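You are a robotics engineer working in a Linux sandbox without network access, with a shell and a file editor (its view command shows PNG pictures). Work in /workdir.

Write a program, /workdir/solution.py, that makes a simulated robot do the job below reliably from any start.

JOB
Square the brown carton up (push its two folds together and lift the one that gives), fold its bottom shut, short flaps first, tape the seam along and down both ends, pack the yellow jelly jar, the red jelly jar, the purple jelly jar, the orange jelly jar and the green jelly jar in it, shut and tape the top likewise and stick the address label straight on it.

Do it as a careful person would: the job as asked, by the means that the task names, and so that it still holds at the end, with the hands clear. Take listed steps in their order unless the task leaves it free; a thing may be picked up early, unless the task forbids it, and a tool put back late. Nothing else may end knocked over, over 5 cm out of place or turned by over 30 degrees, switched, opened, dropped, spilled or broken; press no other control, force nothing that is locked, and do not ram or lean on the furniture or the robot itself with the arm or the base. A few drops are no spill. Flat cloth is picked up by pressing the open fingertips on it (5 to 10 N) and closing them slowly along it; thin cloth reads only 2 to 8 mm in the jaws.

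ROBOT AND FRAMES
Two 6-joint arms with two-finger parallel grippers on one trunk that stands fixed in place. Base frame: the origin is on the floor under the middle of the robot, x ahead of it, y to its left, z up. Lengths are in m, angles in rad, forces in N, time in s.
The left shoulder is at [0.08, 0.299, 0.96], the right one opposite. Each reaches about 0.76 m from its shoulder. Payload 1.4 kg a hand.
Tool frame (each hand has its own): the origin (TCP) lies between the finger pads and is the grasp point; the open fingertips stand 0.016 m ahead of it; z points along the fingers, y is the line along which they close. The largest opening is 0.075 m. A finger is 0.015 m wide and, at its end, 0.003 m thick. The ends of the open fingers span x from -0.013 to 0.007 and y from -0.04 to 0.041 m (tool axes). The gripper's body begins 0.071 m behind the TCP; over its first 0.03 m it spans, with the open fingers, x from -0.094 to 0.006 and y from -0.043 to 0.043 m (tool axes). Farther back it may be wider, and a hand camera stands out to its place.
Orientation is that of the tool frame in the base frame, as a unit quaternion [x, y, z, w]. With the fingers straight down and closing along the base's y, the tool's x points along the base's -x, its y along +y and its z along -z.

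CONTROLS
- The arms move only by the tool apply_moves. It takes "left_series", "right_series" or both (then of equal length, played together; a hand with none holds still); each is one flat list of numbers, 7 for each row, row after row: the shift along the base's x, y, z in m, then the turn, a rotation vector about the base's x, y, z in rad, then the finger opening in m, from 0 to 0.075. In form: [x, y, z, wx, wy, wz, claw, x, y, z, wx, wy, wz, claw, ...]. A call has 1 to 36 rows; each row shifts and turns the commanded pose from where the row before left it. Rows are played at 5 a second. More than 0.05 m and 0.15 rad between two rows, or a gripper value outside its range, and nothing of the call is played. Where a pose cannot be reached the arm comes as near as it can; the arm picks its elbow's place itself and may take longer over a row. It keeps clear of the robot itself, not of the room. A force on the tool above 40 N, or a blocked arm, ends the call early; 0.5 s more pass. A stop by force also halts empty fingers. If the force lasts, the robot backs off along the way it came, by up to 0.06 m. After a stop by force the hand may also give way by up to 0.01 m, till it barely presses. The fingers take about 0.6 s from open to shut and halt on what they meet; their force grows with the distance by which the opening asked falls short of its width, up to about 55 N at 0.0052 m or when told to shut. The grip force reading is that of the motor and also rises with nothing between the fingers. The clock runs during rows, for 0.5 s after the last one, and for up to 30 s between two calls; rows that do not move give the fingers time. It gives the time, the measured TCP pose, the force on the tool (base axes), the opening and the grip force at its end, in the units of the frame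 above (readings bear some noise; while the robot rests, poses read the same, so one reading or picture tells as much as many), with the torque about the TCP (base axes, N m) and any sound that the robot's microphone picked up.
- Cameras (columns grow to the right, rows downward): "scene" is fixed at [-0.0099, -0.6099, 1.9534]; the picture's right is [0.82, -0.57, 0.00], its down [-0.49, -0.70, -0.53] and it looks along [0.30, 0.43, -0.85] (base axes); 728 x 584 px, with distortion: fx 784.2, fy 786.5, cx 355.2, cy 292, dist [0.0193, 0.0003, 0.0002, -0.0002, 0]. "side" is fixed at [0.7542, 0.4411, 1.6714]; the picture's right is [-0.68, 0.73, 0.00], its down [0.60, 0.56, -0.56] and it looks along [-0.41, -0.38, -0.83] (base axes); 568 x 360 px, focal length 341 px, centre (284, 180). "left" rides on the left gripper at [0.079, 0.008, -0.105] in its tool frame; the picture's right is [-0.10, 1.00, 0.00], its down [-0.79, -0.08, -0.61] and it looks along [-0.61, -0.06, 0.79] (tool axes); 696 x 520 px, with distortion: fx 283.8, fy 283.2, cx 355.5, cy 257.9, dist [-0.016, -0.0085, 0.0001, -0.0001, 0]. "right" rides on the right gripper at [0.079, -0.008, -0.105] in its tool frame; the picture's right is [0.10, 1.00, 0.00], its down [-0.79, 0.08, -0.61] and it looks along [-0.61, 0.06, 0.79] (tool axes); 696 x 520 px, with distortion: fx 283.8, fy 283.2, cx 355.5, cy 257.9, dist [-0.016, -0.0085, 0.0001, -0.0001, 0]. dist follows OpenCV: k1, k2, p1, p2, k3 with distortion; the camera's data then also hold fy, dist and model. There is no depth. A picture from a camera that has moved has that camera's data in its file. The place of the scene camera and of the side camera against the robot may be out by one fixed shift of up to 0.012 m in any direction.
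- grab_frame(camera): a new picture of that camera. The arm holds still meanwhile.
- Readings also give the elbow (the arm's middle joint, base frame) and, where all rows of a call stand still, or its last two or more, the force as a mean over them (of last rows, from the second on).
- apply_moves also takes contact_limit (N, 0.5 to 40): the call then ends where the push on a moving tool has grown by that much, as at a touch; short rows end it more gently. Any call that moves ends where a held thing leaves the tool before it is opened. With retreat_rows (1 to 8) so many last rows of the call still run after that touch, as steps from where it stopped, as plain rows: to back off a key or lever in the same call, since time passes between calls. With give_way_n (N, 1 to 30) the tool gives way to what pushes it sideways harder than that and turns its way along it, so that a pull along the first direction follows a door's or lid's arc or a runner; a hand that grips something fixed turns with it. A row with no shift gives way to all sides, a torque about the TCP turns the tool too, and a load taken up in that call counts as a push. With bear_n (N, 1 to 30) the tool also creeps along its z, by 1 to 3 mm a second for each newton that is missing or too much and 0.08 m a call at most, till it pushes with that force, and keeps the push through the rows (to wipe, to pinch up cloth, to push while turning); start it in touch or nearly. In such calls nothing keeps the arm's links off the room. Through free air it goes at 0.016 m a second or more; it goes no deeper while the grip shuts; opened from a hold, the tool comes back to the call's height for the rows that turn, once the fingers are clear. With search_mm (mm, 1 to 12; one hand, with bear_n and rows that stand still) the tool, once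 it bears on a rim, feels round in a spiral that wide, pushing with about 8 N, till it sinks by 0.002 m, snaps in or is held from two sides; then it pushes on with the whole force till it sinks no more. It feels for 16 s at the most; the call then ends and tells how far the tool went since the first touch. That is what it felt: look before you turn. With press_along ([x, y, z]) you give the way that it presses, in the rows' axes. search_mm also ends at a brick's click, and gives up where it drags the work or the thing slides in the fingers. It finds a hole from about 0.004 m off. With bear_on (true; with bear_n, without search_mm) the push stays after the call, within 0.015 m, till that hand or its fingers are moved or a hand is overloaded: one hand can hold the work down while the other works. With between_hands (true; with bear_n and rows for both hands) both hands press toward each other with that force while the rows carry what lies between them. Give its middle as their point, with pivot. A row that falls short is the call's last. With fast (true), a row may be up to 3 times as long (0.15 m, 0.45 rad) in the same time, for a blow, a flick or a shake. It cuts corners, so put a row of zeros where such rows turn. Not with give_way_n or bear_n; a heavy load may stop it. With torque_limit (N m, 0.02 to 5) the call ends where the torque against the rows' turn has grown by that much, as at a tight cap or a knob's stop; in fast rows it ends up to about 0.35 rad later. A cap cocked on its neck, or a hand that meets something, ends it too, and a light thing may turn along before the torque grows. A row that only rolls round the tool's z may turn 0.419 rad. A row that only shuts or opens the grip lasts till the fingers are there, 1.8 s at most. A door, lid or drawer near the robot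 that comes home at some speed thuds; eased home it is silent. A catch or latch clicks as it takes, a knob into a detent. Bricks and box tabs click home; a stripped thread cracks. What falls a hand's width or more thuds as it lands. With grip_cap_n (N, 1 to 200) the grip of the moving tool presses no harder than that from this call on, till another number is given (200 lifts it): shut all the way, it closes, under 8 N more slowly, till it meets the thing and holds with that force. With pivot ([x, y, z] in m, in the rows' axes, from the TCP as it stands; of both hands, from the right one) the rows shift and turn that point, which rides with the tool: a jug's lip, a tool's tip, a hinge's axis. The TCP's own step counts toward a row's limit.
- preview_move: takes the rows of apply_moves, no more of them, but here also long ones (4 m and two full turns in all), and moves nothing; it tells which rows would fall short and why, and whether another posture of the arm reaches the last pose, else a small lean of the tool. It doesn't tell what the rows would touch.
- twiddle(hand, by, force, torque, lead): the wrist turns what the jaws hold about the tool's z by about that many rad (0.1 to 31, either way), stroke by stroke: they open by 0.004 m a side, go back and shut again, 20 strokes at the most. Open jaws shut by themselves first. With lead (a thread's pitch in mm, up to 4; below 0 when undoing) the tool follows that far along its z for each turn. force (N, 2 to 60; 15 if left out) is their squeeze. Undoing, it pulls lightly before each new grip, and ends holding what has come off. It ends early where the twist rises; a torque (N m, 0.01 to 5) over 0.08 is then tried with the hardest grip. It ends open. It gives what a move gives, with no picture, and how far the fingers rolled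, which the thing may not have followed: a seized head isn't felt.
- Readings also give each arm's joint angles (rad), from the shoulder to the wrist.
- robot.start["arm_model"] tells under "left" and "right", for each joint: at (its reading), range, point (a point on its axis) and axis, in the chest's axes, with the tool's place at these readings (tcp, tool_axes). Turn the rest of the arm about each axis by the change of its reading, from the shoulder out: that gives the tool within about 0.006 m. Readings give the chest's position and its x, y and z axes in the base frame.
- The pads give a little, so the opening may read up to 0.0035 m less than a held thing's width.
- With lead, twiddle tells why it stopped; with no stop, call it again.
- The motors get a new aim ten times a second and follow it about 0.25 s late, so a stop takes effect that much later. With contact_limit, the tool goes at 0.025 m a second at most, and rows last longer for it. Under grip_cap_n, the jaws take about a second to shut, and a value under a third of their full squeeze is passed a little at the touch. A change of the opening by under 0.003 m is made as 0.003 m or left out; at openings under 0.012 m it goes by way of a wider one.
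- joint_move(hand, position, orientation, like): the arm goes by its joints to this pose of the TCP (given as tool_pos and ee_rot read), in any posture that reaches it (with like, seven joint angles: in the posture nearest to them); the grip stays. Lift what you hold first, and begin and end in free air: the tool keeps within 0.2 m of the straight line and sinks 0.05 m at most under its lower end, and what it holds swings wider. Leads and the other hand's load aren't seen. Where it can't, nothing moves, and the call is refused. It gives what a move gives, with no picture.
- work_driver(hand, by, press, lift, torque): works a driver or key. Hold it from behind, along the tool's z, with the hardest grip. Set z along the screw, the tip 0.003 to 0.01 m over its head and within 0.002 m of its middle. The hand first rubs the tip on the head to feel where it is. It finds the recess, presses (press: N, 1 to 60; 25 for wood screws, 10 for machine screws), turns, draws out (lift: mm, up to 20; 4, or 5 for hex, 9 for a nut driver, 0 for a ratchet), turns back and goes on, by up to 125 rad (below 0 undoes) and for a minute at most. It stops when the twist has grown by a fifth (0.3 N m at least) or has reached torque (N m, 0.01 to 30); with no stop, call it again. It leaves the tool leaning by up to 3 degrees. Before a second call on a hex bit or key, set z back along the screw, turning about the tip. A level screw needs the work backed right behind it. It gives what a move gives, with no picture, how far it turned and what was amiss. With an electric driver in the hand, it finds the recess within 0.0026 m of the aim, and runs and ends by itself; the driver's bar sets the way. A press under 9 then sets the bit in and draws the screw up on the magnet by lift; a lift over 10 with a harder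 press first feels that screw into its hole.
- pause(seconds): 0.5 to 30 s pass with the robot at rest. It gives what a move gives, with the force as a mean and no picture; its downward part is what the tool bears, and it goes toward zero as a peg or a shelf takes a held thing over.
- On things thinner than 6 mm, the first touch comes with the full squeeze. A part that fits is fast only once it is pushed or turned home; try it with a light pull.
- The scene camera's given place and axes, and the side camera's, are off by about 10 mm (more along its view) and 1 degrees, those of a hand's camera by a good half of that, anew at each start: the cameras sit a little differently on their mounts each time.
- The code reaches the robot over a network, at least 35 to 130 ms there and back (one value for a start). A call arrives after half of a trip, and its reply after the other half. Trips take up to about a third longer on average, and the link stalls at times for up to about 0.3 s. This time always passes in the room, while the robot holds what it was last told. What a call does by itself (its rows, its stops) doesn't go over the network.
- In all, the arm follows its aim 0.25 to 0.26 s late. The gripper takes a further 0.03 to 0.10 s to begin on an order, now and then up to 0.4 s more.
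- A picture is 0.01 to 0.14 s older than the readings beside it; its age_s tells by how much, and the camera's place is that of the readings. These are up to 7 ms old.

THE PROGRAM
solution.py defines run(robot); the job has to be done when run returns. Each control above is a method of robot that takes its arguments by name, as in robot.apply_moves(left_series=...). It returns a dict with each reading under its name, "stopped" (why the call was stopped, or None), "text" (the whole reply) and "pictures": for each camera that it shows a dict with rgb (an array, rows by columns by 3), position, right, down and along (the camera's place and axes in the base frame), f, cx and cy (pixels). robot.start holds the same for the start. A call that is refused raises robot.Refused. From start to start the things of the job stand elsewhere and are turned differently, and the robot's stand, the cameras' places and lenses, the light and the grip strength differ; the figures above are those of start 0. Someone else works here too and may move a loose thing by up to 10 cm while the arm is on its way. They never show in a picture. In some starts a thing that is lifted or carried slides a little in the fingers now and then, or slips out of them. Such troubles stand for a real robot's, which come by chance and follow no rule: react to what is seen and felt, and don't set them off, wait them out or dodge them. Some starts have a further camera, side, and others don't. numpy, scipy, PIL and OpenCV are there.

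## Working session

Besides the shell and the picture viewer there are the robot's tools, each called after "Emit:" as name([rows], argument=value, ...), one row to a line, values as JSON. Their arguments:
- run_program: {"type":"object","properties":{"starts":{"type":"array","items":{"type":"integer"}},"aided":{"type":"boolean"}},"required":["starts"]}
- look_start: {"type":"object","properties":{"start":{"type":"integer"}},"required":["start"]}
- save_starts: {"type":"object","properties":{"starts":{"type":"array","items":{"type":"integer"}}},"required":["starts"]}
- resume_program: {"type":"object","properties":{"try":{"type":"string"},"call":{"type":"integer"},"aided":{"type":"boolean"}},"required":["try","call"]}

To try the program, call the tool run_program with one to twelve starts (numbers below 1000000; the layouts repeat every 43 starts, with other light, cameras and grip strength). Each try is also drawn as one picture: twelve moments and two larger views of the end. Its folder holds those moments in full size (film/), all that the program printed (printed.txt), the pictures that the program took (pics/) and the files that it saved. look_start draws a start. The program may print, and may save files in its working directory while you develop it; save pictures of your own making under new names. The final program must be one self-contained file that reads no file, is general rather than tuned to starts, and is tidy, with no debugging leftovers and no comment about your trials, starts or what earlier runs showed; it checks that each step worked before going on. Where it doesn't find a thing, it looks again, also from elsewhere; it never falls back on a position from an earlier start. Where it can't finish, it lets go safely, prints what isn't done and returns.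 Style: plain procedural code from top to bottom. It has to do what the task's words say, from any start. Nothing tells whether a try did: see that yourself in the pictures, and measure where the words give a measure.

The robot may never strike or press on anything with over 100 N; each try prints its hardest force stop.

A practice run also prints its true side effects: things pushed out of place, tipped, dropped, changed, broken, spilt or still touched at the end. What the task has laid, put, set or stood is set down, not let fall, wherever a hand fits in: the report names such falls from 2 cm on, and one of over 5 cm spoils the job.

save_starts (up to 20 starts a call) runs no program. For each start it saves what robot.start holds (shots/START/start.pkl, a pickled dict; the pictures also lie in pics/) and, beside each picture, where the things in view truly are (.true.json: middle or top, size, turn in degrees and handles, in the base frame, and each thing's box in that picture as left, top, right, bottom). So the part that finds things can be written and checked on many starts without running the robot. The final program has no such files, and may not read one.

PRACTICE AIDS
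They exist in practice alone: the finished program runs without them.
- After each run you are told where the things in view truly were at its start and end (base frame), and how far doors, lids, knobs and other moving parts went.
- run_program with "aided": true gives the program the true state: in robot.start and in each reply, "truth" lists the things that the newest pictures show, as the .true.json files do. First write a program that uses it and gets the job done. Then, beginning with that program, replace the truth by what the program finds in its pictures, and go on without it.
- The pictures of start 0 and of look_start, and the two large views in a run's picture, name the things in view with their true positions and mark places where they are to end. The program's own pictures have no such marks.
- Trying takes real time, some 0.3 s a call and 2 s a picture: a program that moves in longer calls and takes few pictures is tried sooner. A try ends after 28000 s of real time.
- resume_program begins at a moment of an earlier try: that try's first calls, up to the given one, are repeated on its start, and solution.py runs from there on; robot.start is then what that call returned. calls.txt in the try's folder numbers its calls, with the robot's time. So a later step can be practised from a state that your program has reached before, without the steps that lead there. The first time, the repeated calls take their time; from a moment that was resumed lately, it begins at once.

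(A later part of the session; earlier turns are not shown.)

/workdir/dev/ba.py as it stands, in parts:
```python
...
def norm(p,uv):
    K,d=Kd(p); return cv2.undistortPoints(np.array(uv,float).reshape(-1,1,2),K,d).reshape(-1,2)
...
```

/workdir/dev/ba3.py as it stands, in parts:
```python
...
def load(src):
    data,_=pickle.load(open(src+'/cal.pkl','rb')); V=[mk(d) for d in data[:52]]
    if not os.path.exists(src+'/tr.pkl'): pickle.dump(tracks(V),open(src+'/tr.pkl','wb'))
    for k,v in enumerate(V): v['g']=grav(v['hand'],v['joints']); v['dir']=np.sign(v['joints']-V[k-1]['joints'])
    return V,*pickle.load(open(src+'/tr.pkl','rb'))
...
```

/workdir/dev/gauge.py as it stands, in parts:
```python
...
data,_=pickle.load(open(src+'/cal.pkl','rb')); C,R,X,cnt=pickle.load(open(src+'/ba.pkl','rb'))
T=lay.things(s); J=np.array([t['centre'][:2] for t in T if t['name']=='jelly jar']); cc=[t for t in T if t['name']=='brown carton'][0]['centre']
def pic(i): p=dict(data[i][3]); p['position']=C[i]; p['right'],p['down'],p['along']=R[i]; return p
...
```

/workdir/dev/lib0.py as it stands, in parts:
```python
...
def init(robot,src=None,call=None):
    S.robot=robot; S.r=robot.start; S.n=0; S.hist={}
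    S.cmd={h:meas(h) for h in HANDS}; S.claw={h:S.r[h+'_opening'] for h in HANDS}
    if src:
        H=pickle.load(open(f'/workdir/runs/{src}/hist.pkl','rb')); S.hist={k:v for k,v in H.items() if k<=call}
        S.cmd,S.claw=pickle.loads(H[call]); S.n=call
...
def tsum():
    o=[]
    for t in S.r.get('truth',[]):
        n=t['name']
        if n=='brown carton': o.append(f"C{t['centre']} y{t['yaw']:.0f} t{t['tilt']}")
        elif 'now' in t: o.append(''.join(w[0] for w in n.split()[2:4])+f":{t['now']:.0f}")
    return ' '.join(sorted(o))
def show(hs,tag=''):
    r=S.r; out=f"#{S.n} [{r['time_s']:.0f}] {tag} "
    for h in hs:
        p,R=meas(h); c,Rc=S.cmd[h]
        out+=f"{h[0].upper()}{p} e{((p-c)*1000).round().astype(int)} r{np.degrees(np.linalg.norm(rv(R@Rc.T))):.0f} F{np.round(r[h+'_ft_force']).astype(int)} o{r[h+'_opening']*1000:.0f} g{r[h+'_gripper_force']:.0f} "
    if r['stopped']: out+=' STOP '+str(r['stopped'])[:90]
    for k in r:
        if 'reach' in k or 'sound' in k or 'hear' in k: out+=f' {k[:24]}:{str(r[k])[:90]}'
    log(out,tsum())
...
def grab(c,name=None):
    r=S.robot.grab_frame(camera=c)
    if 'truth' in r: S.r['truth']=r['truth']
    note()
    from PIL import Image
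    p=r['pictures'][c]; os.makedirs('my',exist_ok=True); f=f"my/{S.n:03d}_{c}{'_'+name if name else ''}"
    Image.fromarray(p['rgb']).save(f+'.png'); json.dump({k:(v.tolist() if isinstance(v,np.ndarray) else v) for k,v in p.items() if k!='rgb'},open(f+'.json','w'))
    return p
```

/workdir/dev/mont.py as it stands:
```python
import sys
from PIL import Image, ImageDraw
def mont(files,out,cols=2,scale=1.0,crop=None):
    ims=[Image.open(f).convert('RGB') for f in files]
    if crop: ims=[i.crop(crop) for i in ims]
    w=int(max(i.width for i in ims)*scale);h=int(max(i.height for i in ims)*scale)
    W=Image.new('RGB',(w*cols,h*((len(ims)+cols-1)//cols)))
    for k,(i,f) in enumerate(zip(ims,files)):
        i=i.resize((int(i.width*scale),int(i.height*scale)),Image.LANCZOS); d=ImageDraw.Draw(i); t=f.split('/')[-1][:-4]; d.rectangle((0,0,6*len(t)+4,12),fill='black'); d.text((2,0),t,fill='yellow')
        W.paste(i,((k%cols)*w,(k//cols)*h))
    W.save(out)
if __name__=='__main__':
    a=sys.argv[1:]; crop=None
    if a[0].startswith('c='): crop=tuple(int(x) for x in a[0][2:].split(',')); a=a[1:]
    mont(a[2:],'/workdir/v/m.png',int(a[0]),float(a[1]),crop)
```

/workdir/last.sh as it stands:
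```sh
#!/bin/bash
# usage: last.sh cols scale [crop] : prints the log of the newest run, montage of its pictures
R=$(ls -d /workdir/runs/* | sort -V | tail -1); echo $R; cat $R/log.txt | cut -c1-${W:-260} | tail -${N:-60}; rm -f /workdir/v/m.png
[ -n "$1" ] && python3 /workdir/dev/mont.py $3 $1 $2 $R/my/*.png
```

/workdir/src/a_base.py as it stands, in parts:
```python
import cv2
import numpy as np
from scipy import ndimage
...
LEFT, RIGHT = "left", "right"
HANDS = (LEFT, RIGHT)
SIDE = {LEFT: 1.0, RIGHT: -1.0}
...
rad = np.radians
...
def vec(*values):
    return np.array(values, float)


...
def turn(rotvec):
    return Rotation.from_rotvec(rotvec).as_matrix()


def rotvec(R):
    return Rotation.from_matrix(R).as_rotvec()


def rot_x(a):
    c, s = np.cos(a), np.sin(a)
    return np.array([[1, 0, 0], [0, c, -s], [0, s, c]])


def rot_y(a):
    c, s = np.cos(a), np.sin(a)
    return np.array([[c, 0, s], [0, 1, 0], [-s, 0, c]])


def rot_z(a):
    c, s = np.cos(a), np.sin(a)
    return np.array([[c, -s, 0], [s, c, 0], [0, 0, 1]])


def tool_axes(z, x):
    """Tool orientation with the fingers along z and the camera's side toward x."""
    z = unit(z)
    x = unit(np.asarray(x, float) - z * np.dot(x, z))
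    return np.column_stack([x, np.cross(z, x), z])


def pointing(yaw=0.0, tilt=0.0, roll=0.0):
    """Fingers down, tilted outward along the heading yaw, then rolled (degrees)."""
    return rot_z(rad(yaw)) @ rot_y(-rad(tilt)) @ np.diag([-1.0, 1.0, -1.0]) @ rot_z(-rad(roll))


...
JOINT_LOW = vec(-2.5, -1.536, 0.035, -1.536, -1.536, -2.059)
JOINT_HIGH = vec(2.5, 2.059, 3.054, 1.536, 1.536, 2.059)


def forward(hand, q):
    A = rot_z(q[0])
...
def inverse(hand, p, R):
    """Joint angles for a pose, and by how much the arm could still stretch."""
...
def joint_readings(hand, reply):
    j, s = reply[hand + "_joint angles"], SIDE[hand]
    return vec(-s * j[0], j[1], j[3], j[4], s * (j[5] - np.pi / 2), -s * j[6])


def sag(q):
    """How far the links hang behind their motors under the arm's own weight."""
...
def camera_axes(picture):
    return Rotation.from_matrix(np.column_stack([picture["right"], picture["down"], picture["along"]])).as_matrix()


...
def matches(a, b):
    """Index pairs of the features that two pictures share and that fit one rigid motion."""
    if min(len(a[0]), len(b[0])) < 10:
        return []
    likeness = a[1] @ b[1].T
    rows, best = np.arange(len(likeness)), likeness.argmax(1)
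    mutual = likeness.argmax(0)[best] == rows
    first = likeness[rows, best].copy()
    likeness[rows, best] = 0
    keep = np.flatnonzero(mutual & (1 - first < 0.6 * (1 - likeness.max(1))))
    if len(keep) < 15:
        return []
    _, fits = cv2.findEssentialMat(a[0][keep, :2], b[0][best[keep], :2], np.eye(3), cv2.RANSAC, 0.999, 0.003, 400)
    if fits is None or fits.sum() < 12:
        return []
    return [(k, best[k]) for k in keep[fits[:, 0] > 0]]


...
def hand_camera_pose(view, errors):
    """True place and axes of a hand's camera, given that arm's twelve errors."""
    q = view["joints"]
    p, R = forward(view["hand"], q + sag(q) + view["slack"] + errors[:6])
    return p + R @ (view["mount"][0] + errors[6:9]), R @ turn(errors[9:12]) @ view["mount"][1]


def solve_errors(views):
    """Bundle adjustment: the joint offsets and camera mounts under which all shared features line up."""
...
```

```bash
cd /workdir && cat > src/b_motion.py <<'EOF'


# ---------------------------------------------------------------- moving the arms
# Poses are given as they truly are; the arm's errors are taken out on the way to the robot.

S = SimpleNamespace()


class Trouble(Exception):
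    """A step did not work."""


def begin(robot):
    S.robot, S.reply = robot, robot.start
    S.errors = {h: np.zeros(12) for h in HANDS}
    S.joints = {h: joint_readings(h, S.reply) for h in HANDS}
    S.slack = {h: np.zeros(6) for h in HANDS}
    S.trim = {h: np.zeros(6) for h in HANDS}
    S.command = {h: read_pose(h) for h in HANDS}
    S.aim = {h: (*where(h), min(opening(h), WIDE)) for h in HANDS}


def call(name, **arguments):
    reply = getattr(S.robot, name)(**arguments)
    S.reply = {**S.reply, **reply} if name == "grab_frame" else reply
    for h in HANDS:
        q = joint_readings(h, S.reply)
        S.slack[h] = np.clip(S.slack[h] - (q - S.joints[h]), -BACKLASH, BACKLASH)
        S.joints[h] = q
    return reply


def read_pose(hand):
    return np.array(S.reply[hand + "_tool_pos"]), Rotation.from_quat(S.reply[hand + "_ee_rot"]).as_matrix()


def where(hand):
    q = S.joints[hand]
    return forward(hand, q + sag(q) + S.slack[hand] + S.errors[hand][:6])


def opening(hand):
    return S.reply[hand + "_opening"]


def force(hand):
    return np.array(S.reply.get(hand + "_mean force", S.reply[hand + "_ft_force"]))


def motor_angles(hand, p, R):
    q, stretch = inverse(hand, p, R)
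    return q - sag(q) - S.errors[hand][:6], stretch


def reserve(hand, p, R):
    """Least distance of any joint from its limit at this pose; below zero it is out of reach."""
    q, stretch = motor_angles(hand, p, R)
    return min((q - JOINT_LOW).min(), (JOINT_HIGH - q).min(), 8 * stretch)


def command_for(hand, p, R):
    return forward(hand, np.clip(motor_angles(hand, p, R)[0] + S.trim[hand], JOINT_LOW, JOINT_HIGH))


def pose(hand, p=None, R=None, claw=None):
    """A waypoint; what is left out stays as the hand is aimed now."""
    return tuple(old if new is None else new for old, new in zip(S.aim[hand], (p, R, claw)))


def between(a, b, share):
    return a[0] + share * (b[0] - a[0]), turn(share * rotvec(b[1] @ a[1].T)) @ a[1], b[2]


def rows_along(paths, speed):
    """Rows for hands that pass their waypoints together, at speed m/s."""
    rows, last = {h: [] for h in paths}, {h: S.aim[h] for h in paths}
    for k in range(max(map(len, paths.values()))):
        goal = {h: path[min(k, len(path) - 1)] for h, path in paths.items()}
        count = max(max(np.linalg.norm(goal[h][0] - last[h][0]) / (speed / 5),
                        np.linalg.norm(rotvec(goal[h][1] @ last[h][1].T)) / min(0.13, 0.05 + speed / 2)) for h in paths)
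        count = max(1, int(np.ceil(count - 1e-6)))
        for h in paths:
            rows[h] += [between(last[h], goal[h], (i + 1) / count) for i in range(count)]
        last = goal
    return rows


def play(rows, **options):
    """Plays the rows and tells why they were stopped, or None."""
    for first in range(0, len(next(iter(rows.values()))), 36):
        series, commands = {}, {}
        for h in rows:
            commands[h], numbers = [S.command[h]], []
            for p, R, claw in rows[h][first:first + 36]:
                (p0, R0), (p1, R1) = commands[h][-1], command_for(h, p, R)
                share = 1 / max(1, np.linalg.norm(p1 - p0) / 0.049, np.linalg.norm(rotvec(R1 @ R0.T)) / 0.148)
                shift, spin = share * (p1 - p0), share * rotvec(R1 @ R0.T)
                commands[h].append((p0 + shift, turn(spin) @ R0))
                numbers += [*shift, *spin, np.clip(claw, 0, WIDE)]
            series[h + "_series"] = [float(v) for v in numbers]
        stopped = call("apply_moves", **series, **options)["stopped"]
        for h in rows:
            aims = [S.aim[h]] + rows[h][first:first + 36]
            S.command[h], S.aim[h] = commands[h][-1], aims[-1]
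            if stopped:
                places = np.array([c[0] for c in commands[h]])
                along = np.linspace(0, len(places) - 1.001, 20 * len(places))
                fine = np.column_stack([np.interp(along, np.arange(len(places)), column) for column in places.T])
                k, share = divmod(along[np.linalg.norm(fine - read_pose(h)[0], axis=1).argmin()], 1)
                S.command[h] = between(commands[h][int(k)], (*commands[h][int(k) + 1], 0), share)[:2]
                S.aim[h] = between(aims[int(k)], aims[int(k) + 1], share)
        if stopped:
            return stopped
    return None


def move_both(paths, speed=0.2, **options):
    return play(rows_along(paths, speed), **options)


def move(hand, *path, speed=0.2, **options):
    return move_both({hand: path}, speed, **options)


def go(hand, p=None, R=None, claw=None, speed=0.2, **options):
    return move(hand, pose(hand, p, R, claw), speed=speed, **options)


def shift(hand, by, speed=0.2, **options):
    return go(hand, S.aim[hand][0] + by, speed=speed, **options)


def settle(*hands, within=0.0015):
    """Nudges the motors until friction no longer keeps the hands off their aims."""
    for _ in range(4):
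        off = [h for h in hands if np.linalg.norm(where(h)[0] - S.aim[h][0]) > within]
        if not off:
            return
        for h in off:
            miss = motor_angles(h, *S.aim[h][:2])[0] - S.slack[h] - S.joints[h]
            S.trim[h] = np.clip(S.trim[h] + miss + 0.002 * np.tanh(miss / 0.003), -0.08, 0.08)
        move_both({h: [S.aim[h]] for h in off})


def anchor(hand):
    """In free air: makes the robot's commanded pose known again."""
    S.trim[hand] = np.zeros(6)
    S.command[hand] = p, R = command_for(hand, *S.aim[hand][:2])
    call("joint_move", hand=hand, position=p.tolist(), orientation=Rotation.from_matrix(R).as_quat().tolist())


def look(hand, picture=None):
    """A picture of a hand's camera with what is needed to place it."""
    view = dict(picture or call("grab_frame", camera=hand)["pictures"][hand])
    p, R = forward(hand, S.joints[hand])
    view.update(hand=hand, joints=S.joints[hand], slack=S.slack[hand],
                mount=(R.T @ (view["position"] - p), R.T @ camera_axes(view)))
    return place_view(view)


def place_view(view):
    view["place"], view["axes"] = hand_camera_pose(view, S.errors[view["hand"]])
    return view


# x, y, z of the left hand, its tilt outward, its lean and its roll; the right hand mirrors them.
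SURVEY = [(0.29, 0.42, 1.00, -8, 0, -35), (0.29, 0.44, 0.95, 25, -15, 10), (0.43, 0.34, 1.04, 30, -15, -50),
          (0.35, 0.24, 0.95, 35, -35, -90), (0.39, 0.15, 0.97, 10, -30, -70), (0.48, 0.20, 1.04, 20, -5, 80),
          (0.37, 0.27, 0.93, 25, -10, 70), (0.24, 0.23, 0.95, 50, 25, 80), (0.30, 0.22, 1.02, 5, 10, 0)]


def survey_pose(hand, x, y, z, tilt, lean, roll):
    s = SIDE[hand]
    R = rot_z(np.arctan2(s * (y - 0.3), x - 0.06)) @ rot_y(-rad(tilt)) @ rot_x(rad(s * lean)) @ pointing() @ rot_z(rad(s * roll))
    return vec(x, s * y, z), R, WIDE


def calibrate():
    """Looks over the table from many sides and learns the arms' errors from the pictures."""
    views = [look(h, S.robot.start["pictures"][h]) for h in HANDS]
    for entry in SURVEY:
        move_both({h: [survey_pose(h, *entry)] * 2 for h in HANDS})
        views += [look(h) for h in HANDS]
    S.errors, S.doubt, S.points = solve_errors(views)
    S.aim = {h: (*where(h), WIDE) for h in HANDS}
    return [place_view(v) for v in views]
EOF
python3 - <<'EOF'
s=open('/workdir/src/a_base.py').read()
s=s.replace('import cv2\n','from types import SimpleNamespace\n\nimport cv2\n',1).replace("JOINT_HIGH = vec(2.5, 2.059, 3.054, 1.536, 1.536, 2.059)\n","JOINT_HIGH = vec(2.5, 2.059, 3.054, 1.536, 1.536, 2.059)\nBACKLASH = rad([0.135, 0, 0, 0, 0.03, 0.035])\nWIDE = 0.075\n")
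open('/workdir/src/a_base.py','w').write(s)
EOF
cat > dev/lib.py <<'EOF'
# dev harness: production parts + logging, resume, cached calibration
import glob,os,json,pickle,sys,hashlib,time
for _f in sorted(glob.glob('/workdir/src/*.py')): exec(compile(open(_f).read(),_f,'exec'))
from PIL import Image
np.set_printoptions(precision=3,suppress=True,linewidth=200)
L,R_=LEFT,RIGHT
class D: n=0; hist={}; tag=''; quiet=False
def log(*a):
    with open('log.txt','a') as f: print(*a,file=f)
def truth(name): return [t for t in S.reply.get('truth',[]) if t['name']==name]
def tsum():
    o=[]
    for t in S.reply.get('truth',[]):
        n=t['name']
        if n=='brown carton': o.append(f"C{t['centre']} y{t['yaw']:.0f} t{t['tilt']}".replace(', ',' '))
        elif 'now' in t: o.append(''.join(w[0] for w in n.split()[2:4])+f":{t['now']:.0f}")
    return ' '.join(sorted(o))
def snap():
    D.hist[D.n]=pickle.dumps({k:v for k,v in vars(S).items() if k not in('robot','reply','views')})
    with open('hist.pkl','ab') as f: pickle.dump((D.n,D.hist[D.n]),f)
_call,_play,_look,_anchor=call,play,look,anchor
def call(name,**a):
    snap(); r=_call(name,**a); D.n+=1
    if name=='grab_frame':
        p=r['pictures'][a['camera']]; os.makedirs('my',exist_ok=True); Image.fromarray(p['rgb']).save(f"my/{D.n:03d}_{a['camera']}.png")
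    return r
def show(hs,tag=''):
    r=S.reply; out=f"#{D.n} [{r['time_s']:.0f}] {tag} "
    for h in hs:
        p,R=where(h); c,Rc,_=S.aim[h]
        out+=f"{h[0].upper()}{p} e{((p-c)*1000).round().astype(int)} r{np.degrees(np.linalg.norm(rotvec(R@Rc.T))):.0f} F{np.round(force(h)).astype(int)} o{opening(h)*1000:.0f} g{r[h+'_gripper_force']:.0f} "
    if r['stopped']: out+=' STOP '+str(r['stopped'])[:80]
    for k in r:
        if 'reach' in k or 'sound' in k or 'hear' in k: out+=f' {k[:24]}:{str(r[k])[:90]}'
    log(' '.join(out.split()).replace('[ ','['),tsum())
def play(rows,**kw):
    for h,v in rows.items():
        m=min(v,key=lambda w:reserve(h,*w[:2]))
        if reserve(h,*m[:2])<0: log('  !reserve',h,round(reserve(h,*m[:2]),2),motor_angles(h,*m[:2])[0].round(2))
    r=_play(rows,**kw)
    if not D.quiet or r: show(rows,sys._getframe(2).f_code.co_name[:6] if sys._getframe(2).f_code.co_name not in('move','run') else '')
    return r
def look(hand,picture=None):
    v=_look(hand,picture)
    if picture is None: pickle.dump({k:x for k,x in v.items() if k!='rgb'},open(f"my/{D.n:03d}_{hand}.pkl",'wb'))
    return v
def grab(c):
    if c in HANDS: return look(c)
    p=call('grab_frame',camera=c)['pictures'][c]; pickle.dump({k:x for k,x in p.items() if k!='rgb'},open(f"my/{D.n:03d}_{c}.pkl",'wb')); return p
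def init(robot,src=None,n=None,fresh=False):
    begin(robot); D.n=0; D.hist={}
    if src:
        src=glob.glob(f'/workdir/runs/{src}*')[0]; f=open(src+'/hist.pkl','rb')
        try:
            while 1: k,v=pickle.load(f); D.hist[k]=v
        except EOFError: pass
        with open('hist.pkl','wb') as g:
            for k in D.hist:
                if k<n: pickle.dump((k,D.hist[k]),g)
        vars(S).update(pickle.loads(D.hist[n])); D.n=n; S.views=pickle.load(open(S.cache,'rb'))[3]; return
    key=hashlib.md5(repr([robot.start['left_tool_pos'],robot.start['right_tool_pos'],robot.start['pictures']['left']['f']]).encode()).hexdigest()[:8]
    os.makedirs('/workdir/cache',exist_ok=True); S.cache=f'/workdir/cache/{key}.pkl'; log(os.getcwd(),key)
    if os.path.exists(S.cache) and not fresh:
        S.errors,S.doubt,S.points,S.views=pickle.load(open(S.cache,'rb')); S.aim={h:(*where(h),WIDE) for h in HANDS}
    else:
        D.quiet=True; S.views=calibrate(); D.quiet=False; pickle.dump((S.errors,S.doubt,S.points,S.views),open(S.cache,'wb'))
        for h in HANDS: log(h,np.degrees(S.errors[h][:6]).round(2),(S.errors[h][6:9]*1000).round(1),np.degrees(S.errors[h][9:]).round(2),len(S.points))
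def main(f):
    def run(robot):
        try: f(robot)
        except BaseException:
            import traceback; log(traceback.format_exc()[-900:])
        finally: snap()
    return run
EOF
cat > solution.py <<'EOF'
import sys; sys.path.insert(0,'/workdir/dev')
from lib import *
@main
def run(robot):
    init(robot)
    move_both({h:[(vec(0.3,SIDE[h]*0.3,0.95),pointing(),0.0)] for h in HANDS})
    for h,pts in ((L,[(0.31,0.25,0,0),(0.62,0.15,-10,35),(0.55,0.43,10,10)]),(R_,[(0.32,-0.25,0,0),(0.62,-0.17,10,35),(0.45,-0.58,-30,10)])):
        for x,y,yaw,tilt in pts:
            move(h,(vec(x,y,0.88),pointing(yaw,tilt),0),(vec(x,y,0.775),pointing(yaw,tilt),0)); settle(h)
            go(h,vec(x,y,0.735),speed=0.015,contact_limit=4); p,R=where(h); log('tip',p+R@[0,0,0.016])
            go(h,vec(x,y,0.88)); anchor(h); show([h],'anchor')
        go(h,vec(0.3,SIDE[h]*0.3,0.95),pointing())
EOF
```

```text
(no output)
```

Emit:
run_program(starts=[17])

```text
start 17: the program ran to its end; ended at 110 s after 75 calls; force stops 0; side effects: none; picture: runs/015_start17/film.png
truly, at the start (base frame, m): brown carton middle [0.445, 0.085, 0.742], turned -90.0 degrees; jelly jar middle [0.331, 0.439, 0.772], turned 65.0 degrees; brown carton inside top [0.4, 0.085, 0.818], turned -90.0 degrees; jelly jar middle [0.409, 0.342, 0.772], turned -115.0 degrees; jelly jar middle [0.426, 0.441, 0.772], turned -154.0 degrees; jelly jar middle [0.51, -0.43, 0.772], turned -110.0 degrees; jelly jar middle [0.369, -0.496, 0.772], turned 27.0 degrees; address label middle [0.54, 0.305, 0.815], turned -90.0 degrees; red tape gun middle [0.489, -0.303, 0.769], turned 5.0 degrees; parcel twine middle [0.61, -0.49, 0.778], turned -90.0 degrees; brown carton right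 bottom flap middle [0.36, -0.1, 0.744], turned to -0.0 degrees (shut 90.0, open 0.0); gift tag box middle [0.57, 0.535, 0.755], turned -82.0 degrees; brown carton right wall middle [0.445, -0.1, 0.744], turned to 2.0 degrees (shut 90.0, open 0.0); brown carton back bottom flap middle [0.356, -0.065, 0.751], turned to 0.0 degrees (shut 90.0, open 0.0); brown carton back wall middle [0.445, -0.065, 0.751], turned to 178.0 degrees (shut 90.0, open 0.0); label feeder middle [0.566, 0.305, 0.777], turned -90.0 degrees
truly, at the end (base frame, m): brown carton middle [0.445, 0.085, 0.742], turned -90.0 degrees; jelly jar middle [0.331, 0.439, 0.772], turned 65.0 degrees; brown carton inside top [0.4, 0.085, 0.818], turned -90.0 degrees; jelly jar middle [0.409, 0.342, 0.772], turned -115.0 degrees; jelly jar middle [0.426, 0.441, 0.772], turned -154.0 degrees; jelly jar middle [0.51, -0.43, 0.772], turned -110.0 degrees; jelly jar middle [0.369, -0.496, 0.772], turned 27.0 degrees; address label middle [0.54, 0.305, 0.815], turned -90.0 degrees; brown carton left bottom flap middle [0.36, 0.12, 0.748], turned to 0.0 degrees (shut 90.0, open 0.0); red tape gun middle [0.489, -0.303, 0.769], turned 5.0 degrees; brown carton front bottom flap middle [0.356, 0.085, 0.742], turned to 0.0 degrees (shut 90.0, open 0.0); brown carton left wall middle [0.445, 0.12, 0.748], turned to 2.0 degrees (shut 90.0, open 0.0); brown carton right bottom flap middle [0.36, -0.1, 0.744], turned to -0.0 degrees (shut 90.0, open 0.0); label feeder middle [0.566, 0.305, 0.777], turned -90.0 degrees; brown carton back bottom flap middle [0.356, -0.065, 0.751], turned to 0.0 degrees (shut 90.0, open 0.0); brown carton right wall middle [0.445, -0.1, 0.744], turned to 2.0 degrees (shut 90.0, open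 0.0)
truly, parts that move: brown carton right bottom flap turns from 90 (shut) to 0 (open) degrees: -0 at the start, -0 to -0 on the way, -0 at the end; brown carton right wall turns from 90 (shut) to 0 (open) degrees: 2 at the start, 2 to 2 on the way, 2 at the end; brown carton back bottom flap turns from 90 (shut) to 0 (open) degrees: 0 at the start, 0 to 0 on the way, 0 at the end; brown carton back wall turns from 90 (shut) to 0 (open) degrees: 178 at the start, 178 to 178 on the way, 178 at the end; brown carton left bottom flap turns from 90 (shut) to 0 (open) degrees: 0 at the start, 0 to 0 on the way, 0 at the end; brown carton left wall turns from 90 (shut) to 0 (open) degrees: 2 at the start, 2 to 2 on the way, 2 at the end; brown carton front bottom flap turns from 90 (shut) to 0 (open) degrees: 0 at the start, 0 to 0 on the way, 0 at the end; brown carton left top flap turns from 90 (shut) to 0 (open) degrees: 0 at the start, 0 to 0 on the way, 0 at the end
```

```bash
cd /workdir && ./last.sh 6 0.36
```

```text
/workdir/runs/015_start17
/workdir/runs/015_start17 28463ddb
  !reserve left -0.06 [-0.25  0.67  0.8   1.6  -0.22  0.21]
  !reserve right -0.06 [ 0.25  0.67  0.8   1.6   0.22 -0.21]
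left [ 1.07 -0.01  0.09 -0.78  2.07  1.52] [-3.1  1.1  3.7] [ 0.29 -0.06  0.  ] 430
right [ 1.34  0.07 -0.09 -5.49  1.83 -4.  ] [ 1.8 -3.3  0.5] [ 0.2  -0.35 -0.01] 430
#28 [48] L[0.3 0.3 0.953] e[0 0 3] r1 F[0 0 0] o0 g39 R[0.302 -0.299 0.952] e[2 1 2] r1 F[-1 1 0] o0 g41 
#29 [50] L[0.31 0.252 0.778] e[0 2 3] r0 F[1 -2 1] o0 g38 
#30 [50] settle L[0.309 0.249 0.774] e[-1 -1 -1] r0 F[-3 1 2] o0 g38 
#31 [53] L[0.311 0.249 0.752] e[1 -1 -3] r0 F[1 1 1] o0 g38 STOP stopped in row 10 (left hand): the force on the tool changed by as much as was a 
tip [0.311 0.249 0.736]
#32 [54] L[0.309 0.248 0.873] e[-1 -2 -7] r0 F[0 1 -2] o0 g38 
#33 [55] anchor L[0.309 0.248 0.878] e[-1 -2 -2] r0 F[1 0 -1] o0 g39 
#34 [58] L[0.621 0.152 0.78 ] e[1 2 5] r0 F[-4 1 2] o0 g38 
#35 [59] settle L[0.619 0.151 0.773] e[-1 1 -2] r0 F[1 0 1] o0 g38 
#36 [60] settle L[0.62 0.149 0.774] e[0 -1 -1] r0 F[6 -1 -1] o0 g38 
#37 [61] settle L[0.618 0.149 0.77 ] e[-2 -1 -5] r0 F[-3 1 0] o0 g38 
#38 [62] settle L[0.619 0.149 0.773] e[-1 -1 -2] r0 F[-6 2 0] o0 g38 
#39 [63] L[0.62 0.148 0.774] e[0 -2 4] r0 F[1 1 0] o0 g38 STOP stopped in row 2 (left hand): the force on the tool changed by as much as was as 
tip [0.629 0.147 0.761]
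#40 [64] L[0.618 0.149 0.877] e[-2 -1 -3] r1 F[5 -1 0] o0 g38 
#41 [65] anchor L[0.62 0.148 0.881] e[0 -2 1] r0 F[8 -2 0] o0 g38 
#42 [68] L[0.552 0.43 0.782] e[2 0 7] r1 F[6 2 0] o0 g38 
#43 [69] settle L[0.548 0.431 0.771] e[-2 1 -4] r0 F[-6 -2 2] o0 g38 
#44 [70] settle L[0.549 0.431 0.774] e[-1 1 -1] r1 F[-3 -1 -1] o0 g38 
#45 [70] settle L[0.549 0.43 0.773] e[-1 0 -2] r1 F[-7 -1 1] o0 g38 
#46 [71] settle L[0.55 0.43 0.774] e[0 0 -1] r0 F[4 1 -1] o0 g38 
#47 [72] L[0.551 0.43 0.775] e[1 0 2] r0 F[-2 0 1] o0 g38 STOP stopped in row 2 (left hand): the force on the tool changed by as much as was as 
tip [0.554 0.431 0.759]
#48 [74] L[0.554 0.43 0.887] e[4 0 7] r1 F[-5 -1 0] o0 g38 
#49 [74] anchor L[0.549 0.429 0.875] e[-1 -1 -5] r0 F[3 1 0] o0 g38 
#50 [77] L[0.302 0.301 0.95 ] e[2 1 0] r0 F[2 0 1] o0 g38 
#51 [79] R[0.322 -0.251 0.779] e[2 -1 4] r1 F[1 0 2] o0 g41 
#52 [79] settle R[0.321 -0.251 0.773] e[1 -1 -2] r0 F[1 -1 1] o0 g40 
#53 [80] settle R[0.319 -0.249 0.774] e[-1 1 -1] r0 F[-1 0 0] o0 g41 
#54 [81] settle R[0.323 -0.247 0.775] e[3 3 0] r1 F[2 0 -1] o0 g41 
#55 [82] settle R[0.32 -0.249 0.774] e[0 1 -1] r0 F[1 0 -2] o0 g41 
#56 [85] R[0.321 -0.249 0.749] e[1 1 -1] r0 F[0 0 0] o0 g41 STOP stopped in row 12 (right hand): the force on the tool changed by as much as was 
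tip [ 0.321 -0.249  0.733]
#57 [86] R[0.32 -0.25 0.875] e[0 0 -5] r0 F[0 1 -2] o0 g41 
#58 [87] anchor R[0.32 -0.249 0.878] e[0 1 -2] r0 F[1 1 0] o0 g41 
#59 [90] R[0.622 -0.175 0.78 ] e[2 -5 5] r1 F[-5 -1 1] o0 g41 
#60 [91] settle R[0.62 -0.168 0.774] e[0 2 -1] r0 F[5 1 -1] o0 g42 
#61 [92] settle R[0.618 -0.169 0.772] e[-2 1 -3] r0 F[-7 -2 1] o0 g41 
#62 [93] settle R[0.62 -0.168 0.773] e[0 2 -2] r0 F[1 1 0] o0 g41 
#63 [94] settle R[0.618 -0.168 0.773] e[-2 2 -2] r0 F[-1 0 -1] o0 g41 
#64 [95] R[0.621 -0.168 0.773] e[1 2 3] r0 F[-2 1 1] o0 g41 STOP stopped in row 4 (right hand): the force on the tool changed by as much as was a 
tip [ 0.63  -0.166  0.76 ]
#65 [96] R[0.62 -0.168 0.877] e[0 2 -3] r0 F[-3 0 -1] o0 g41 
#66 [97] anchor R[0.62 -0.168 0.878] e[0 2 -2] r0 F[2 0 1] o0 g40 
#67 [101] R[0.452 -0.58 0.78 ] e[2 0 5] r1 F[0 0 2] o0 g41 
#68 [102] settle R[0.449 -0.579 0.772] e[-1 1 -3] r0 F[-1 0 2] o0 g41 
#69 [102] settle R[0.45 -0.581 0.774] e[0 -1 -1] r0 F[6 -4 -1] o0 g41 
#70 [103] settle R[0.448 -0.581 0.773] e[-2 -1 -2] r0 F[2 -2 -1] o0 g41 
#71 [104] settle R[0.449 -0.58 0.775] e[-1 0 0] r0 F[1 0 -1] o0 g41 
#72 [106] R[0.45 -0.581 0.769] e[0 -1 3] r1 F[1 -1 0] o0 g40 STOP stopped in row 6 (right hand): the force on the tool changed by as much as was a 
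tip [ 0.452 -0.582  0.754]
#73 [107] R[0.448 -0.578 0.877] e[-2 2 -3] r0 F[-4 3 -1] o0 g41 
#74 [108] anchor R[0.45 -0.579 0.881] e[0 1 1] r0 F[-6 4 -1] o0 g41 
#75 [110] R[0.304 -0.301 0.949] e[4 -1 -1] r1 F[2 -2 0] o0 g41 
```

View /workdir/v/m.png

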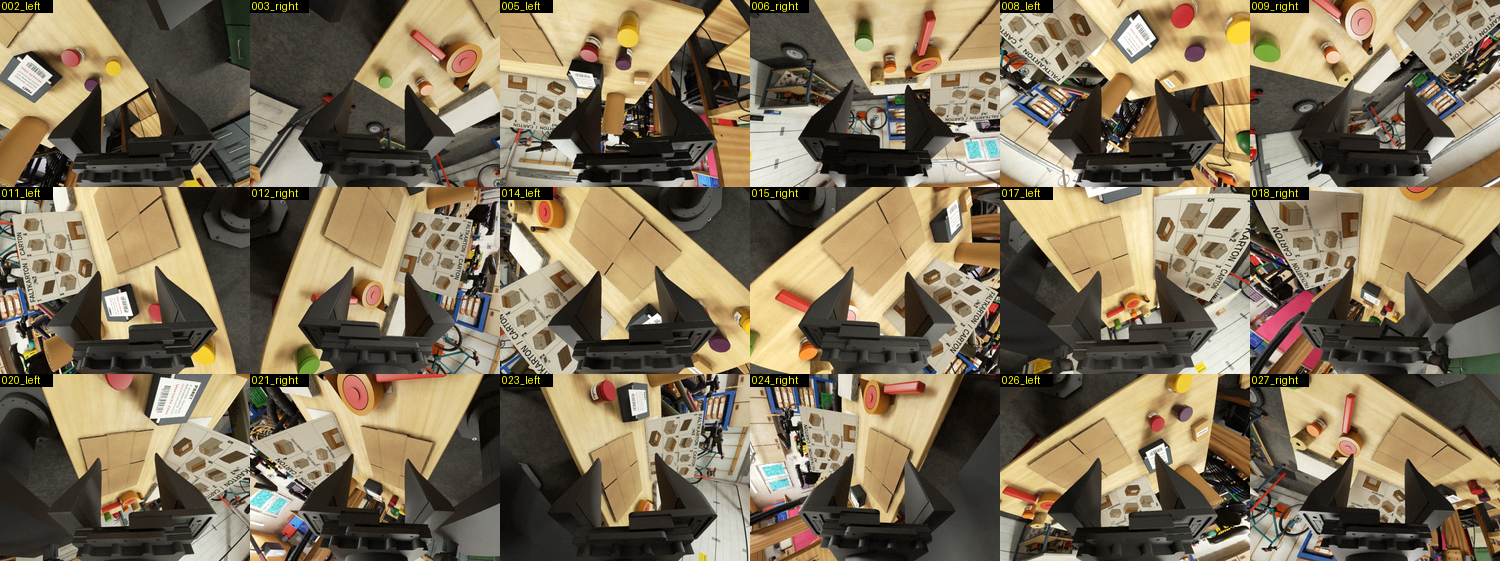

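```bash
cd /workdir && for r in 009 010 011 012; do echo == $r; cut -c1-210 runs/${r}_start17/log.txt | tail -14; done; ls runs/01[012]_start17/my
```

```text
== 009
#2 [4]  L[0.432 0.221 0.788] e[2 2 4] r0 F[-1  1  1] o0 g41 R[ 0.431 -0.205  0.786] e[ 2 -1  2] r0 F[-3  0  1] o0 g41  C[0.445, 0.085, 0.742] y-90 t0 bw:178 lb:0 lt:0 lw:2 rb:-0 rt:-0 rw:2
#3 [5]  L[0.431 0.221 0.782] e[0 0 0] r0 F[-1  0  0] o0 g41  STOP stopped in row 4 (left hand): the force on the tool changed by as much as was asked; the c C[0.445, 0.085, 0.742] y-90 t0 bw:178 lb:0 lt:0 lw:2 
#4 [8]  R[ 0.433 -0.205  0.758] e[0 0 0] r0 F[2 0 0] o0 g41  STOP stopped in row 9 (right hand): the force on the tool changed by as much as was asked; the  C[0.445, 0.085, 0.742] y-90 t0 bw:178 lb:0 lt:0 lw:2 
#5 [9]  L[0.431 0.21  0.782] e[0 1 0] r0 F[2 1 1] o0 g40  C[0.445, 0.085, 0.742] y-90 t0 bw:178 lb:0 lt:0 lw:2 rb:-0 rt:-0 rw:2
#6 [10]  R[ 0.431 -0.191  0.757] e[-2 -1 -1] r0 F[1 0 0] o0 g41  C[0.445, 0.085, 0.742] y-90 t0 bw:178 lb:0 lt:0 lw:2 rb:-0 rt:-0 rw:2
#7 [12]  R[ 0.43  -0.179  0.758] e[-2 -2 -3] r0 F[ 3  0 -1] o0 g40  C[0.445, 0.09, 0.742] y-90 t0 bb:0 bw:178 lb:0 lt:0 lw:2 rb:-0 rt:-0 rw:2
#9 [14] a15 R[ 0.428 -0.172  0.785] e[-2  0 -3] r0 F[ 0  0 -1] o0 g41  C[0.446, 0.092, 0.742] y-91 t0 bb:0 bw:178 lb:0 lt:0 lw:2 rb:-0 rt:-0 rw:2
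#10 [16] a30 R[ 0.427 -0.16   0.819] e[-3 -2 -4] r0 F[ 1  0 -2] o0 g41  C[0.446, 0.092, 0.742] y-91 t0 bb:0 bw:178 fb:0 lb:0 lt:0 lw:2 rb:-0 rw:2
#12 [18] a45 R[ 0.427 -0.136  0.85 ] e[-3 -1 -3] r0 F[ 1 -1 -1] o0 g41  C[0.446, 0.092, 0.742] y-91 t0 bb:0 bw:178 fb:0 lb:0 lt:0 lw:2 rb:-0 rw:2
#13 [19] a60 R[ 0.428 -0.106  0.872] e[-2 -1 -3] r0 F[ 0  0 -1] o0 g41  C[0.446, 0.092, 0.742] y-91 t0 bb:0 bw:178 fb:0 lb:0 lt:0 lw:2 rb:-0 rw:2
#15 [21] a75 R[ 0.428 -0.072  0.889] e[-2 -1  0] r0 F[-4 -1 -2] o0 g41  C[0.446, 0.092, 0.742] y-91 t0 bb:0 bw:178 fb:0 ft:0 lb:0 lt:0 lw:2 rw:2
#16 [23] a90 R[ 0.427 -0.035  0.895] e[-3 -1  1] r0 F[-3 -2 -1] o0 g41  C[0.446, 0.092, 0.742] y-91 t0 bb:0 bw:178 fb:0 ft:0 lb:0 lt:0 lw:2
#18 [26]  R[ 0.43  -0.114  0.892] e[ 0  0 -2] r1 F[ 1  0 -1] o0 g41  C[0.446, 0.092, 0.742] y-91 t0 bw:178 fb:0 ft:0 lb:0 lt:0 lw:2 rb:-0 rw:2
#20 [31]  R[ 0.43  -0.114  0.892] e[ 0  0 -2] r1 F[1 0 1] o0 g41  C[0.446, 0.092, 0.742] y-91 t0 bw:178 fb:0 ft:0 lb:0 lt:0 lw:2 rb:-0 rw:2
== 010
#1 [2]  L[0.421 0.211 0.918] e[1 2 2] r0 F[-5  1 -1] o0 g41 R[ 0.418 -0.205  0.914] e[-2 -1  1] r1 F[-5  0  0] o0 g41  C[0.445, 0.085, 0.742] y-90 t0 bw:178 lb:0 lt:0 lw:2 rb:-0 rw:2
#2 [4]  L[0.421 0.21  0.79 ] e[1 0 4] r0 F[0 1 1] o0 g41 R[ 0.421 -0.204  0.785] e[ 1 -1  2] r0 F[-3  0  1] o0 g41  C[0.445, 0.085, 0.742] y-90 t0 bw:178 fb:0 lb:0 lt:0 lw:2 rb:-0 rw:2
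#3 [6]  L[0.422 0.211 0.757] e[2 1 4] r0 F[-2  1  2] o0 g41 R[ 0.422 -0.204  0.756] e[ 2 -1  2] r0 F[0 0 0] o0 g40  C[0.445, 0.085, 0.742] y-90 t0 bw:178 fb:0 lb:0 lt:0 lw:2 rb:-0 rw:2
#4 [7]  R[ 0.42  -0.184  0.754] e[ 0 -2  0] r0 F[2 0 0] o0 g41  C[0.445, 0.086, 0.742] y-90 t0 bb:0 bw:178 lb:0 lt:0 lw:2 rb:-0 rt:-0 rw:2
#5 [8]  R[ 0.42  -0.172  0.753] e[ 0 -4 -2] r1 F[ 2 -1  0] o0 g41  C[0.446, 0.098, 0.742] y-91 t0 bb:0 bw:178 fb:0 lb:0 lt:0 lw:2 rb:-0 rw:2
#6 [10] a15 R[ 0.419 -0.17   0.781] e[-1 -6 -6] r1 F[ 0 -1 -1] o0 g41  C[0.446, 0.098, 0.75] y-91 t4 bb:0 bw:178 fb:0 lb:0 lt:0 lw:2 rb:-0 rw:2
#7 [12] a30 R[ 0.419 -0.162  0.813] e[ -1 -12  -8] r2 F[-1 -2 -1] o0 g41  C[0.446, 0.102, 0.76] y-91 t9 bb:0 bw:178 fb:-0 lb:0 lt:0 lw:2 rb:-0 rw:2
#8 [13] a45 R[ 0.421 -0.147  0.841] e[  1 -19 -10] r4 F[-3 -4 -2] o0 g41  C[0.447, 0.113, 0.768] y-90 t14 bb:0 bw:178 fb:-0 lb:0 lt:0 lw:2 rb:-0 rw:2
#9 [15] a60 R[ 0.423 -0.13   0.862] e[  3 -31 -11] r6 F[ -2 -10   0] o0 g41  C[0.446, 0.126, 0.774] y-90 t17 bb:0 bw:178 fb:-0 lb:0 lt:0 lw:2 rb:-0 rw:2
#11 [17] a75 R[ 0.425 -0.121  0.873] e[  5 -56 -14] r11 F[ -1 -16   3] o0 g40  C[0.447, 0.132, 0.777] y-89 t19 bb:0 bw:178 fb:-0 lb:0 lt:0 lw:2 rb:-0 rw:2
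#12 [19] a90 R[ 0.425 -0.11   0.878] e[  5 -81 -13] r16 F[ -2 -21   5] o0 g40  C[0.445, 0.141, 0.778] y-88 t20 bb:0 bw:178 fb:-0 lb:0 lt:0 lw:2 rb:-0 rw:2
#14 [21]  R[ 0.417 -0.121  0.885] e[ -3 -12  -6] r4 F[ 3 -3  1] o0 g41  C[0.441, 0.131, 0.781] y-90 t21 bb:0 bw:178 fb:-0 lb:0 lt:0 lw:2 rb:-0 rw:2
#16 [26]  R[ 0.417 -0.121  0.885] e[ -3 -12  -6] r4 F[ 1 -3  0] o0 g42  C[0.442, 0.131, 0.781] y-90 t21 bb:0 bw:178 fb:-0 lb:0 lt:0 lw:2 rb:-0 rw:2
== 011
#5 [8]  L[0.422 0.205 0.756] e[ 2 10  3] r2 F[-2  3  2] o0 g41 R[ 0.421 -0.175  0.754] e[ 1 -7 -1] r2 F[ 0 -2  0] o0 g41  C[0.446, 0.094, 0.742] y-90 t0 bb:0 bw:178 fb:0 lb:0 lt:0 lw:2 rb:-0 rw:2
#6 [10]  L[0.421 0.205 0.756] e[ 2 23  3] r4 F[-1  6  3] o0 g41 R[ 0.422 -0.173  0.752] e[  2 -19  -5] r4 F[ 0 -6  0] o0 g41  C[0.446, 0.094, 0.742] y-90 t0 bb:0 bw:178 fb:0 lb:0 lt:0 lw:2 rb:-0 rw:2
#7 [11]  L[0.421 0.204 0.756] e[ 1 36  3] r7 F[0 9 5] o0 g41 R[ 0.422 -0.172  0.752] e[  2 -33  -7] r7 F[ -2 -12   4] o0 g41  C[0.446, 0.094, 0.742] y-90 t0 bb:0 bw:178 fb:0 lb:0 lt:0 lw:2 rb:-0 rw:2
#8 [12]  L[0.421 0.203 0.756] e[ 1 49  3] r9 F[ 0 12  5] o0 g41 R[ 0.422 -0.172  0.753] e[  2 -46  -9] r9 F[  1 -16   8] o0 g40  C[0.446, 0.094, 0.742] y-90 t0 bb:0 bw:178 fb:0 lb:0 lt:0 lw:2 rb:-0 rw:2
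#9 [13]  L[0.421 0.202 0.756] e[ 1 62  3] r12 F[-1 15  9] o0 g41 R[ 0.423 -0.171  0.753] e[  3 -59 -11] r12 F[  0 -21  10] o0 g41  C[0.446, 0.095, 0.742] y-90 t0 bb:0 bw:178 fb:0 lb:0 lt:0 lw:2 rb:-0 rw:2
#10 [15]  L[0.421 0.201 0.756] e[ 1 76  3] r15 F[ 0 18 10] o0 g40 R[ 0.423 -0.17   0.753] e[  3 -72 -12] r14 F[ -3 -27  11] o0 g40  C[0.447, 0.095, 0.742] y-90 t0 bb:0 bw:178 fb:0 lb:0 lt:0 lw:2 rb:-0 rw:2
#11 [16]  L[0.421 0.2   0.756] e[ 1 89  3] r17 F[-2 20 11] o0 g40 R[ 0.423 -0.169  0.753] e[  3 -85 -14] r17 F[ -7 -31  15] o0 g40  C[0.447, 0.095, 0.742] y-90 t0 bb:0 bw:178 fb:0 lb:0 lt:0 lw:2 rb:-0 rw:2
#12 [17]  L[0.417 0.213 0.757] e[0 0 0] r0 F[1 1 0] o0 g41 R[ 0.423 -0.171  0.755] e[0 0 0] r0 F[1 0 1] o0 g0  STOP stopped in row 2 (right hand): the force on the tool passed its limit at 44 N (the reading C[0
== 012
#6 [10]  L[0.422 0.177 0.775] e[ 2 -1  3] r0 F[ 3 -2  1] o0 g40  C[0.445, 0.052, 0.742] y-89 t0 bb:0 bw:178 fb:0 lb:0 lt:0 lw:2 rb:-0 rw:2
#7 [11]  L[0.422 0.177 0.757] e[ 2 -1  7] r0 F[-2  1  3] o0 g41 R[ 0.419 -0.233  0.813] e[-1 -1 -3] r0 F[ 1 -1 -2] o0 g41  C[0.445, 0.052, 0.742] y-89 t0 bw:178 fb:0 lb:0 lt:0 lw:2 rb:-0 rw:2
#8 [12]  R[ 0.421 -0.232  0.76 ] e[1 0 2] r0 F[1 1 0] o0 g41  C[0.445, 0.052, 0.742] y-89 t0 bw:178 fb:0 lb:0 lt:0 lw:2 rb:-0 rw:2
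#9 [14]  L[0.423 0.171 0.757] e[3 7 7] r1 F[2 4 3] o0 g40 R[ 0.421 -0.22   0.76 ] e[ 2 -2  2] r1 F[1 0 1] o0 g41  C[0.445, 0.05, 0.742] y-88 t0 bb:0 bw:178 lb:0 lt:0 lw:2 rb:-0 rw:2
#10 [15]  L[0.424 0.168 0.758] e[ 4 18  7] r4 F[0 8 6] o0 g41 R[ 0.42  -0.217  0.758] e[  0 -13  -1] r2 F[-1 -4  2] o0 g41  C[0.445, 0.049, 0.742] y-89 t0 bb:0 bw:178 lb:0 lt:0 lw:2 rb:-0 rw:2
#11 [16]  L[0.423 0.167 0.757] e[ 3 31  7] r6 F[-1 13 10] o0 g41 R[ 0.42  -0.216  0.758] e[  0 -26  -2] r5 F[ 1 -6  1] o0 g41  C[0.445, 0.049, 0.742] y-89 t0 bb:0 bw:178 lb:0 lt:0 lw:2 rb:-0 rw:2
#12 [17]  L[0.424 0.164 0.757] e[ 5 42  7] r8 F[-6 18 14] o0 g40 R[ 0.42  -0.217  0.758] e[  0 -41  -3] r8 F[ -2 -10   6] o0 g41  C[0.447, 0.047, 0.742] y-89 t0 bb:0 bw:178 lb:0 lt:0 lw:2 rb:-0 rw:2
#13 [18]  L[0.427 0.16  0.757] e[ 7 52  7] r10 F[-6 23 15] o0 g41 R[ 0.421 -0.219  0.758] e[  1 -57  -4] r12 F[ -2 -17   9] o0 g40  C[0.449, 0.044, 0.742] y-89 t0 bb:0 bw:178 lb:0 lt:0 lw:2 rb:-0 rw:2
#14 [20]  L[0.428 0.158 0.757] e[ 8 64  7] r12 F[-6 27 20] o0 g41 R[ 0.421 -0.221  0.758] e[  1 -73  -5] r15 F[ -1 -20  12] o0 g41  C[0.45, 0.042, 0.742] y-89 t0 bb:0 bw:178 lb:0 lt:0 lw:2 rb:-0 rw:2
#15 [21]  L[0.43  0.162 0.757] e[0 0 0] r0 F[2 2 0] o0 g41 R[ 0.417 -0.229  0.757] e[0 0 0] r0 F[0 0 0] o0 g41  STOP stopped in row 3 (left hand): the force on the tool passed its limit at 45 N (the readings C[
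#16 [22]  L[0.43  0.162 0.757] e[0 0 0] r0 F[1 2 2] o0 g41 R[ 0.418 -0.226  0.758] e[1 3 1] r1 F[0 0 0] o0 g41  C[0.45, 0.04, 0.742] y-89 t0 bb:0 bw:178 lb:0 lt:0 lw:2 rb:-0 rw:2
#17 [23]  L[0.427 0.167 0.903] e[-3 -4 -5] r1 F[-2 -1 -2] o0 g41 R[ 0.419 -0.231  0.874] e[ 2  8 -3] r2 F[-3  0 -2] o0 g42  C[0.45, 0.04, 0.742] y-89 t0 bb:0 bw:178 lb:0 lw:2 rb:-0 rt:-0 rw:2
#18 [25]  R[ 0.335 -0.09   0.803] e[ 5 10  3] r3 F[0 1 3] o75 g0  C[0.45, 0.04, 0.742] y-89 t0 bb:0 bw:178 fb:-0 lb:0 lt:0 lw:2 rb:-0 rw:2
#20 [27]  R[ 0.374 -0.035  0.777] e[4 5 2] r2 F[-2 -3  2] o75 g0  C[0.45, 0.04, 0.742] y-89 t0 bb:0 bt:0 bw:178 fb:-0 ft:-0 lb:0 lw:2 rb:-0
runs/010_start17/my:
010_side.json
010_side.png
013_side.json
013_side.png
015_side.json
015_side.png

runs/011_start17/my:
013_side.json
013_side.png

runs/012_start17/my:
019_right.json
019_right.png
021_right.json
021_right.png
```

```bash
cd /workdir && python3 - <<'EOF'
s=open('/workdir/src/b_motion.py').read()
s=s.replace("S.trim[h] + miss + 0.002 * np.tanh(miss / 0.003)","S.trim[h] + 0.8 * miss").replace("move_both({h: [S.aim[h]] for h in off})","move_both({h: [S.aim[h]] * 2 for h in off})").replace("(0.48, 0.20, 1.04, 20, -5, 80)","(0.47, 0.20, 1.02, 27, -5, 80)")
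open('/workdir/src/b_motion.py','w').write(s)
EOF
cat > solution.py <<'EOF'
import sys; sys.path.insert(0,'/workdir/dev')
from lib import *
T=0.7345
def tip(p,R,off=(0,0,0.016)): return np.array(p)-R@np.array(off)
@main
def run(robot):
    init(robot)
    # left: closed tip, long side along y
    RL=pointing(0,20,-90); RR=tool_axes([0.3,0.8,-0.75],[0,0.5,1])
    log(RL, RR)
    RR=pointing(70,40,0)
    move_both({L:[(vec(0.30,0.12,0.88),RL,0.075)],R_:[(vec(0.33,-0.22,0.88),RR,0.0)]})
    s=np.sign(RL[0,1]); off=(0,-s*0.0375,0.016)
    go(L,tip([0.315,0.075,T+0.02],RL,off)); settle(L); go(L,tip([0.315,0.075,T+0.007],RL,off),speed=0.03); settle(L)
    go(L,tip([0.326,0.075,T+0.007],RL,off),speed=0.02); grab(L)
    go(L,tip([0.326,0.075,T-0.008],RL,off),speed=0.02)
    go(R_,tip([0.335,-0.19,T+0.02],RR)); settle(R_); go(R_,tip([0.335,-0.19,T],RR),speed=0.03); go(R_,tip([0.335,-0.165,T],RR),speed=0.02); grab(R_)
    for a in (8,15,25,35):
        go(R_,tip([0.335,-0.025-0.138*np.cos(rad(a)),T+0.138*np.sin(rad(a))],RR),speed=0.03)
    grab('side'); grab(L); grab(R_)
EOF
```

```text
(no output)
```

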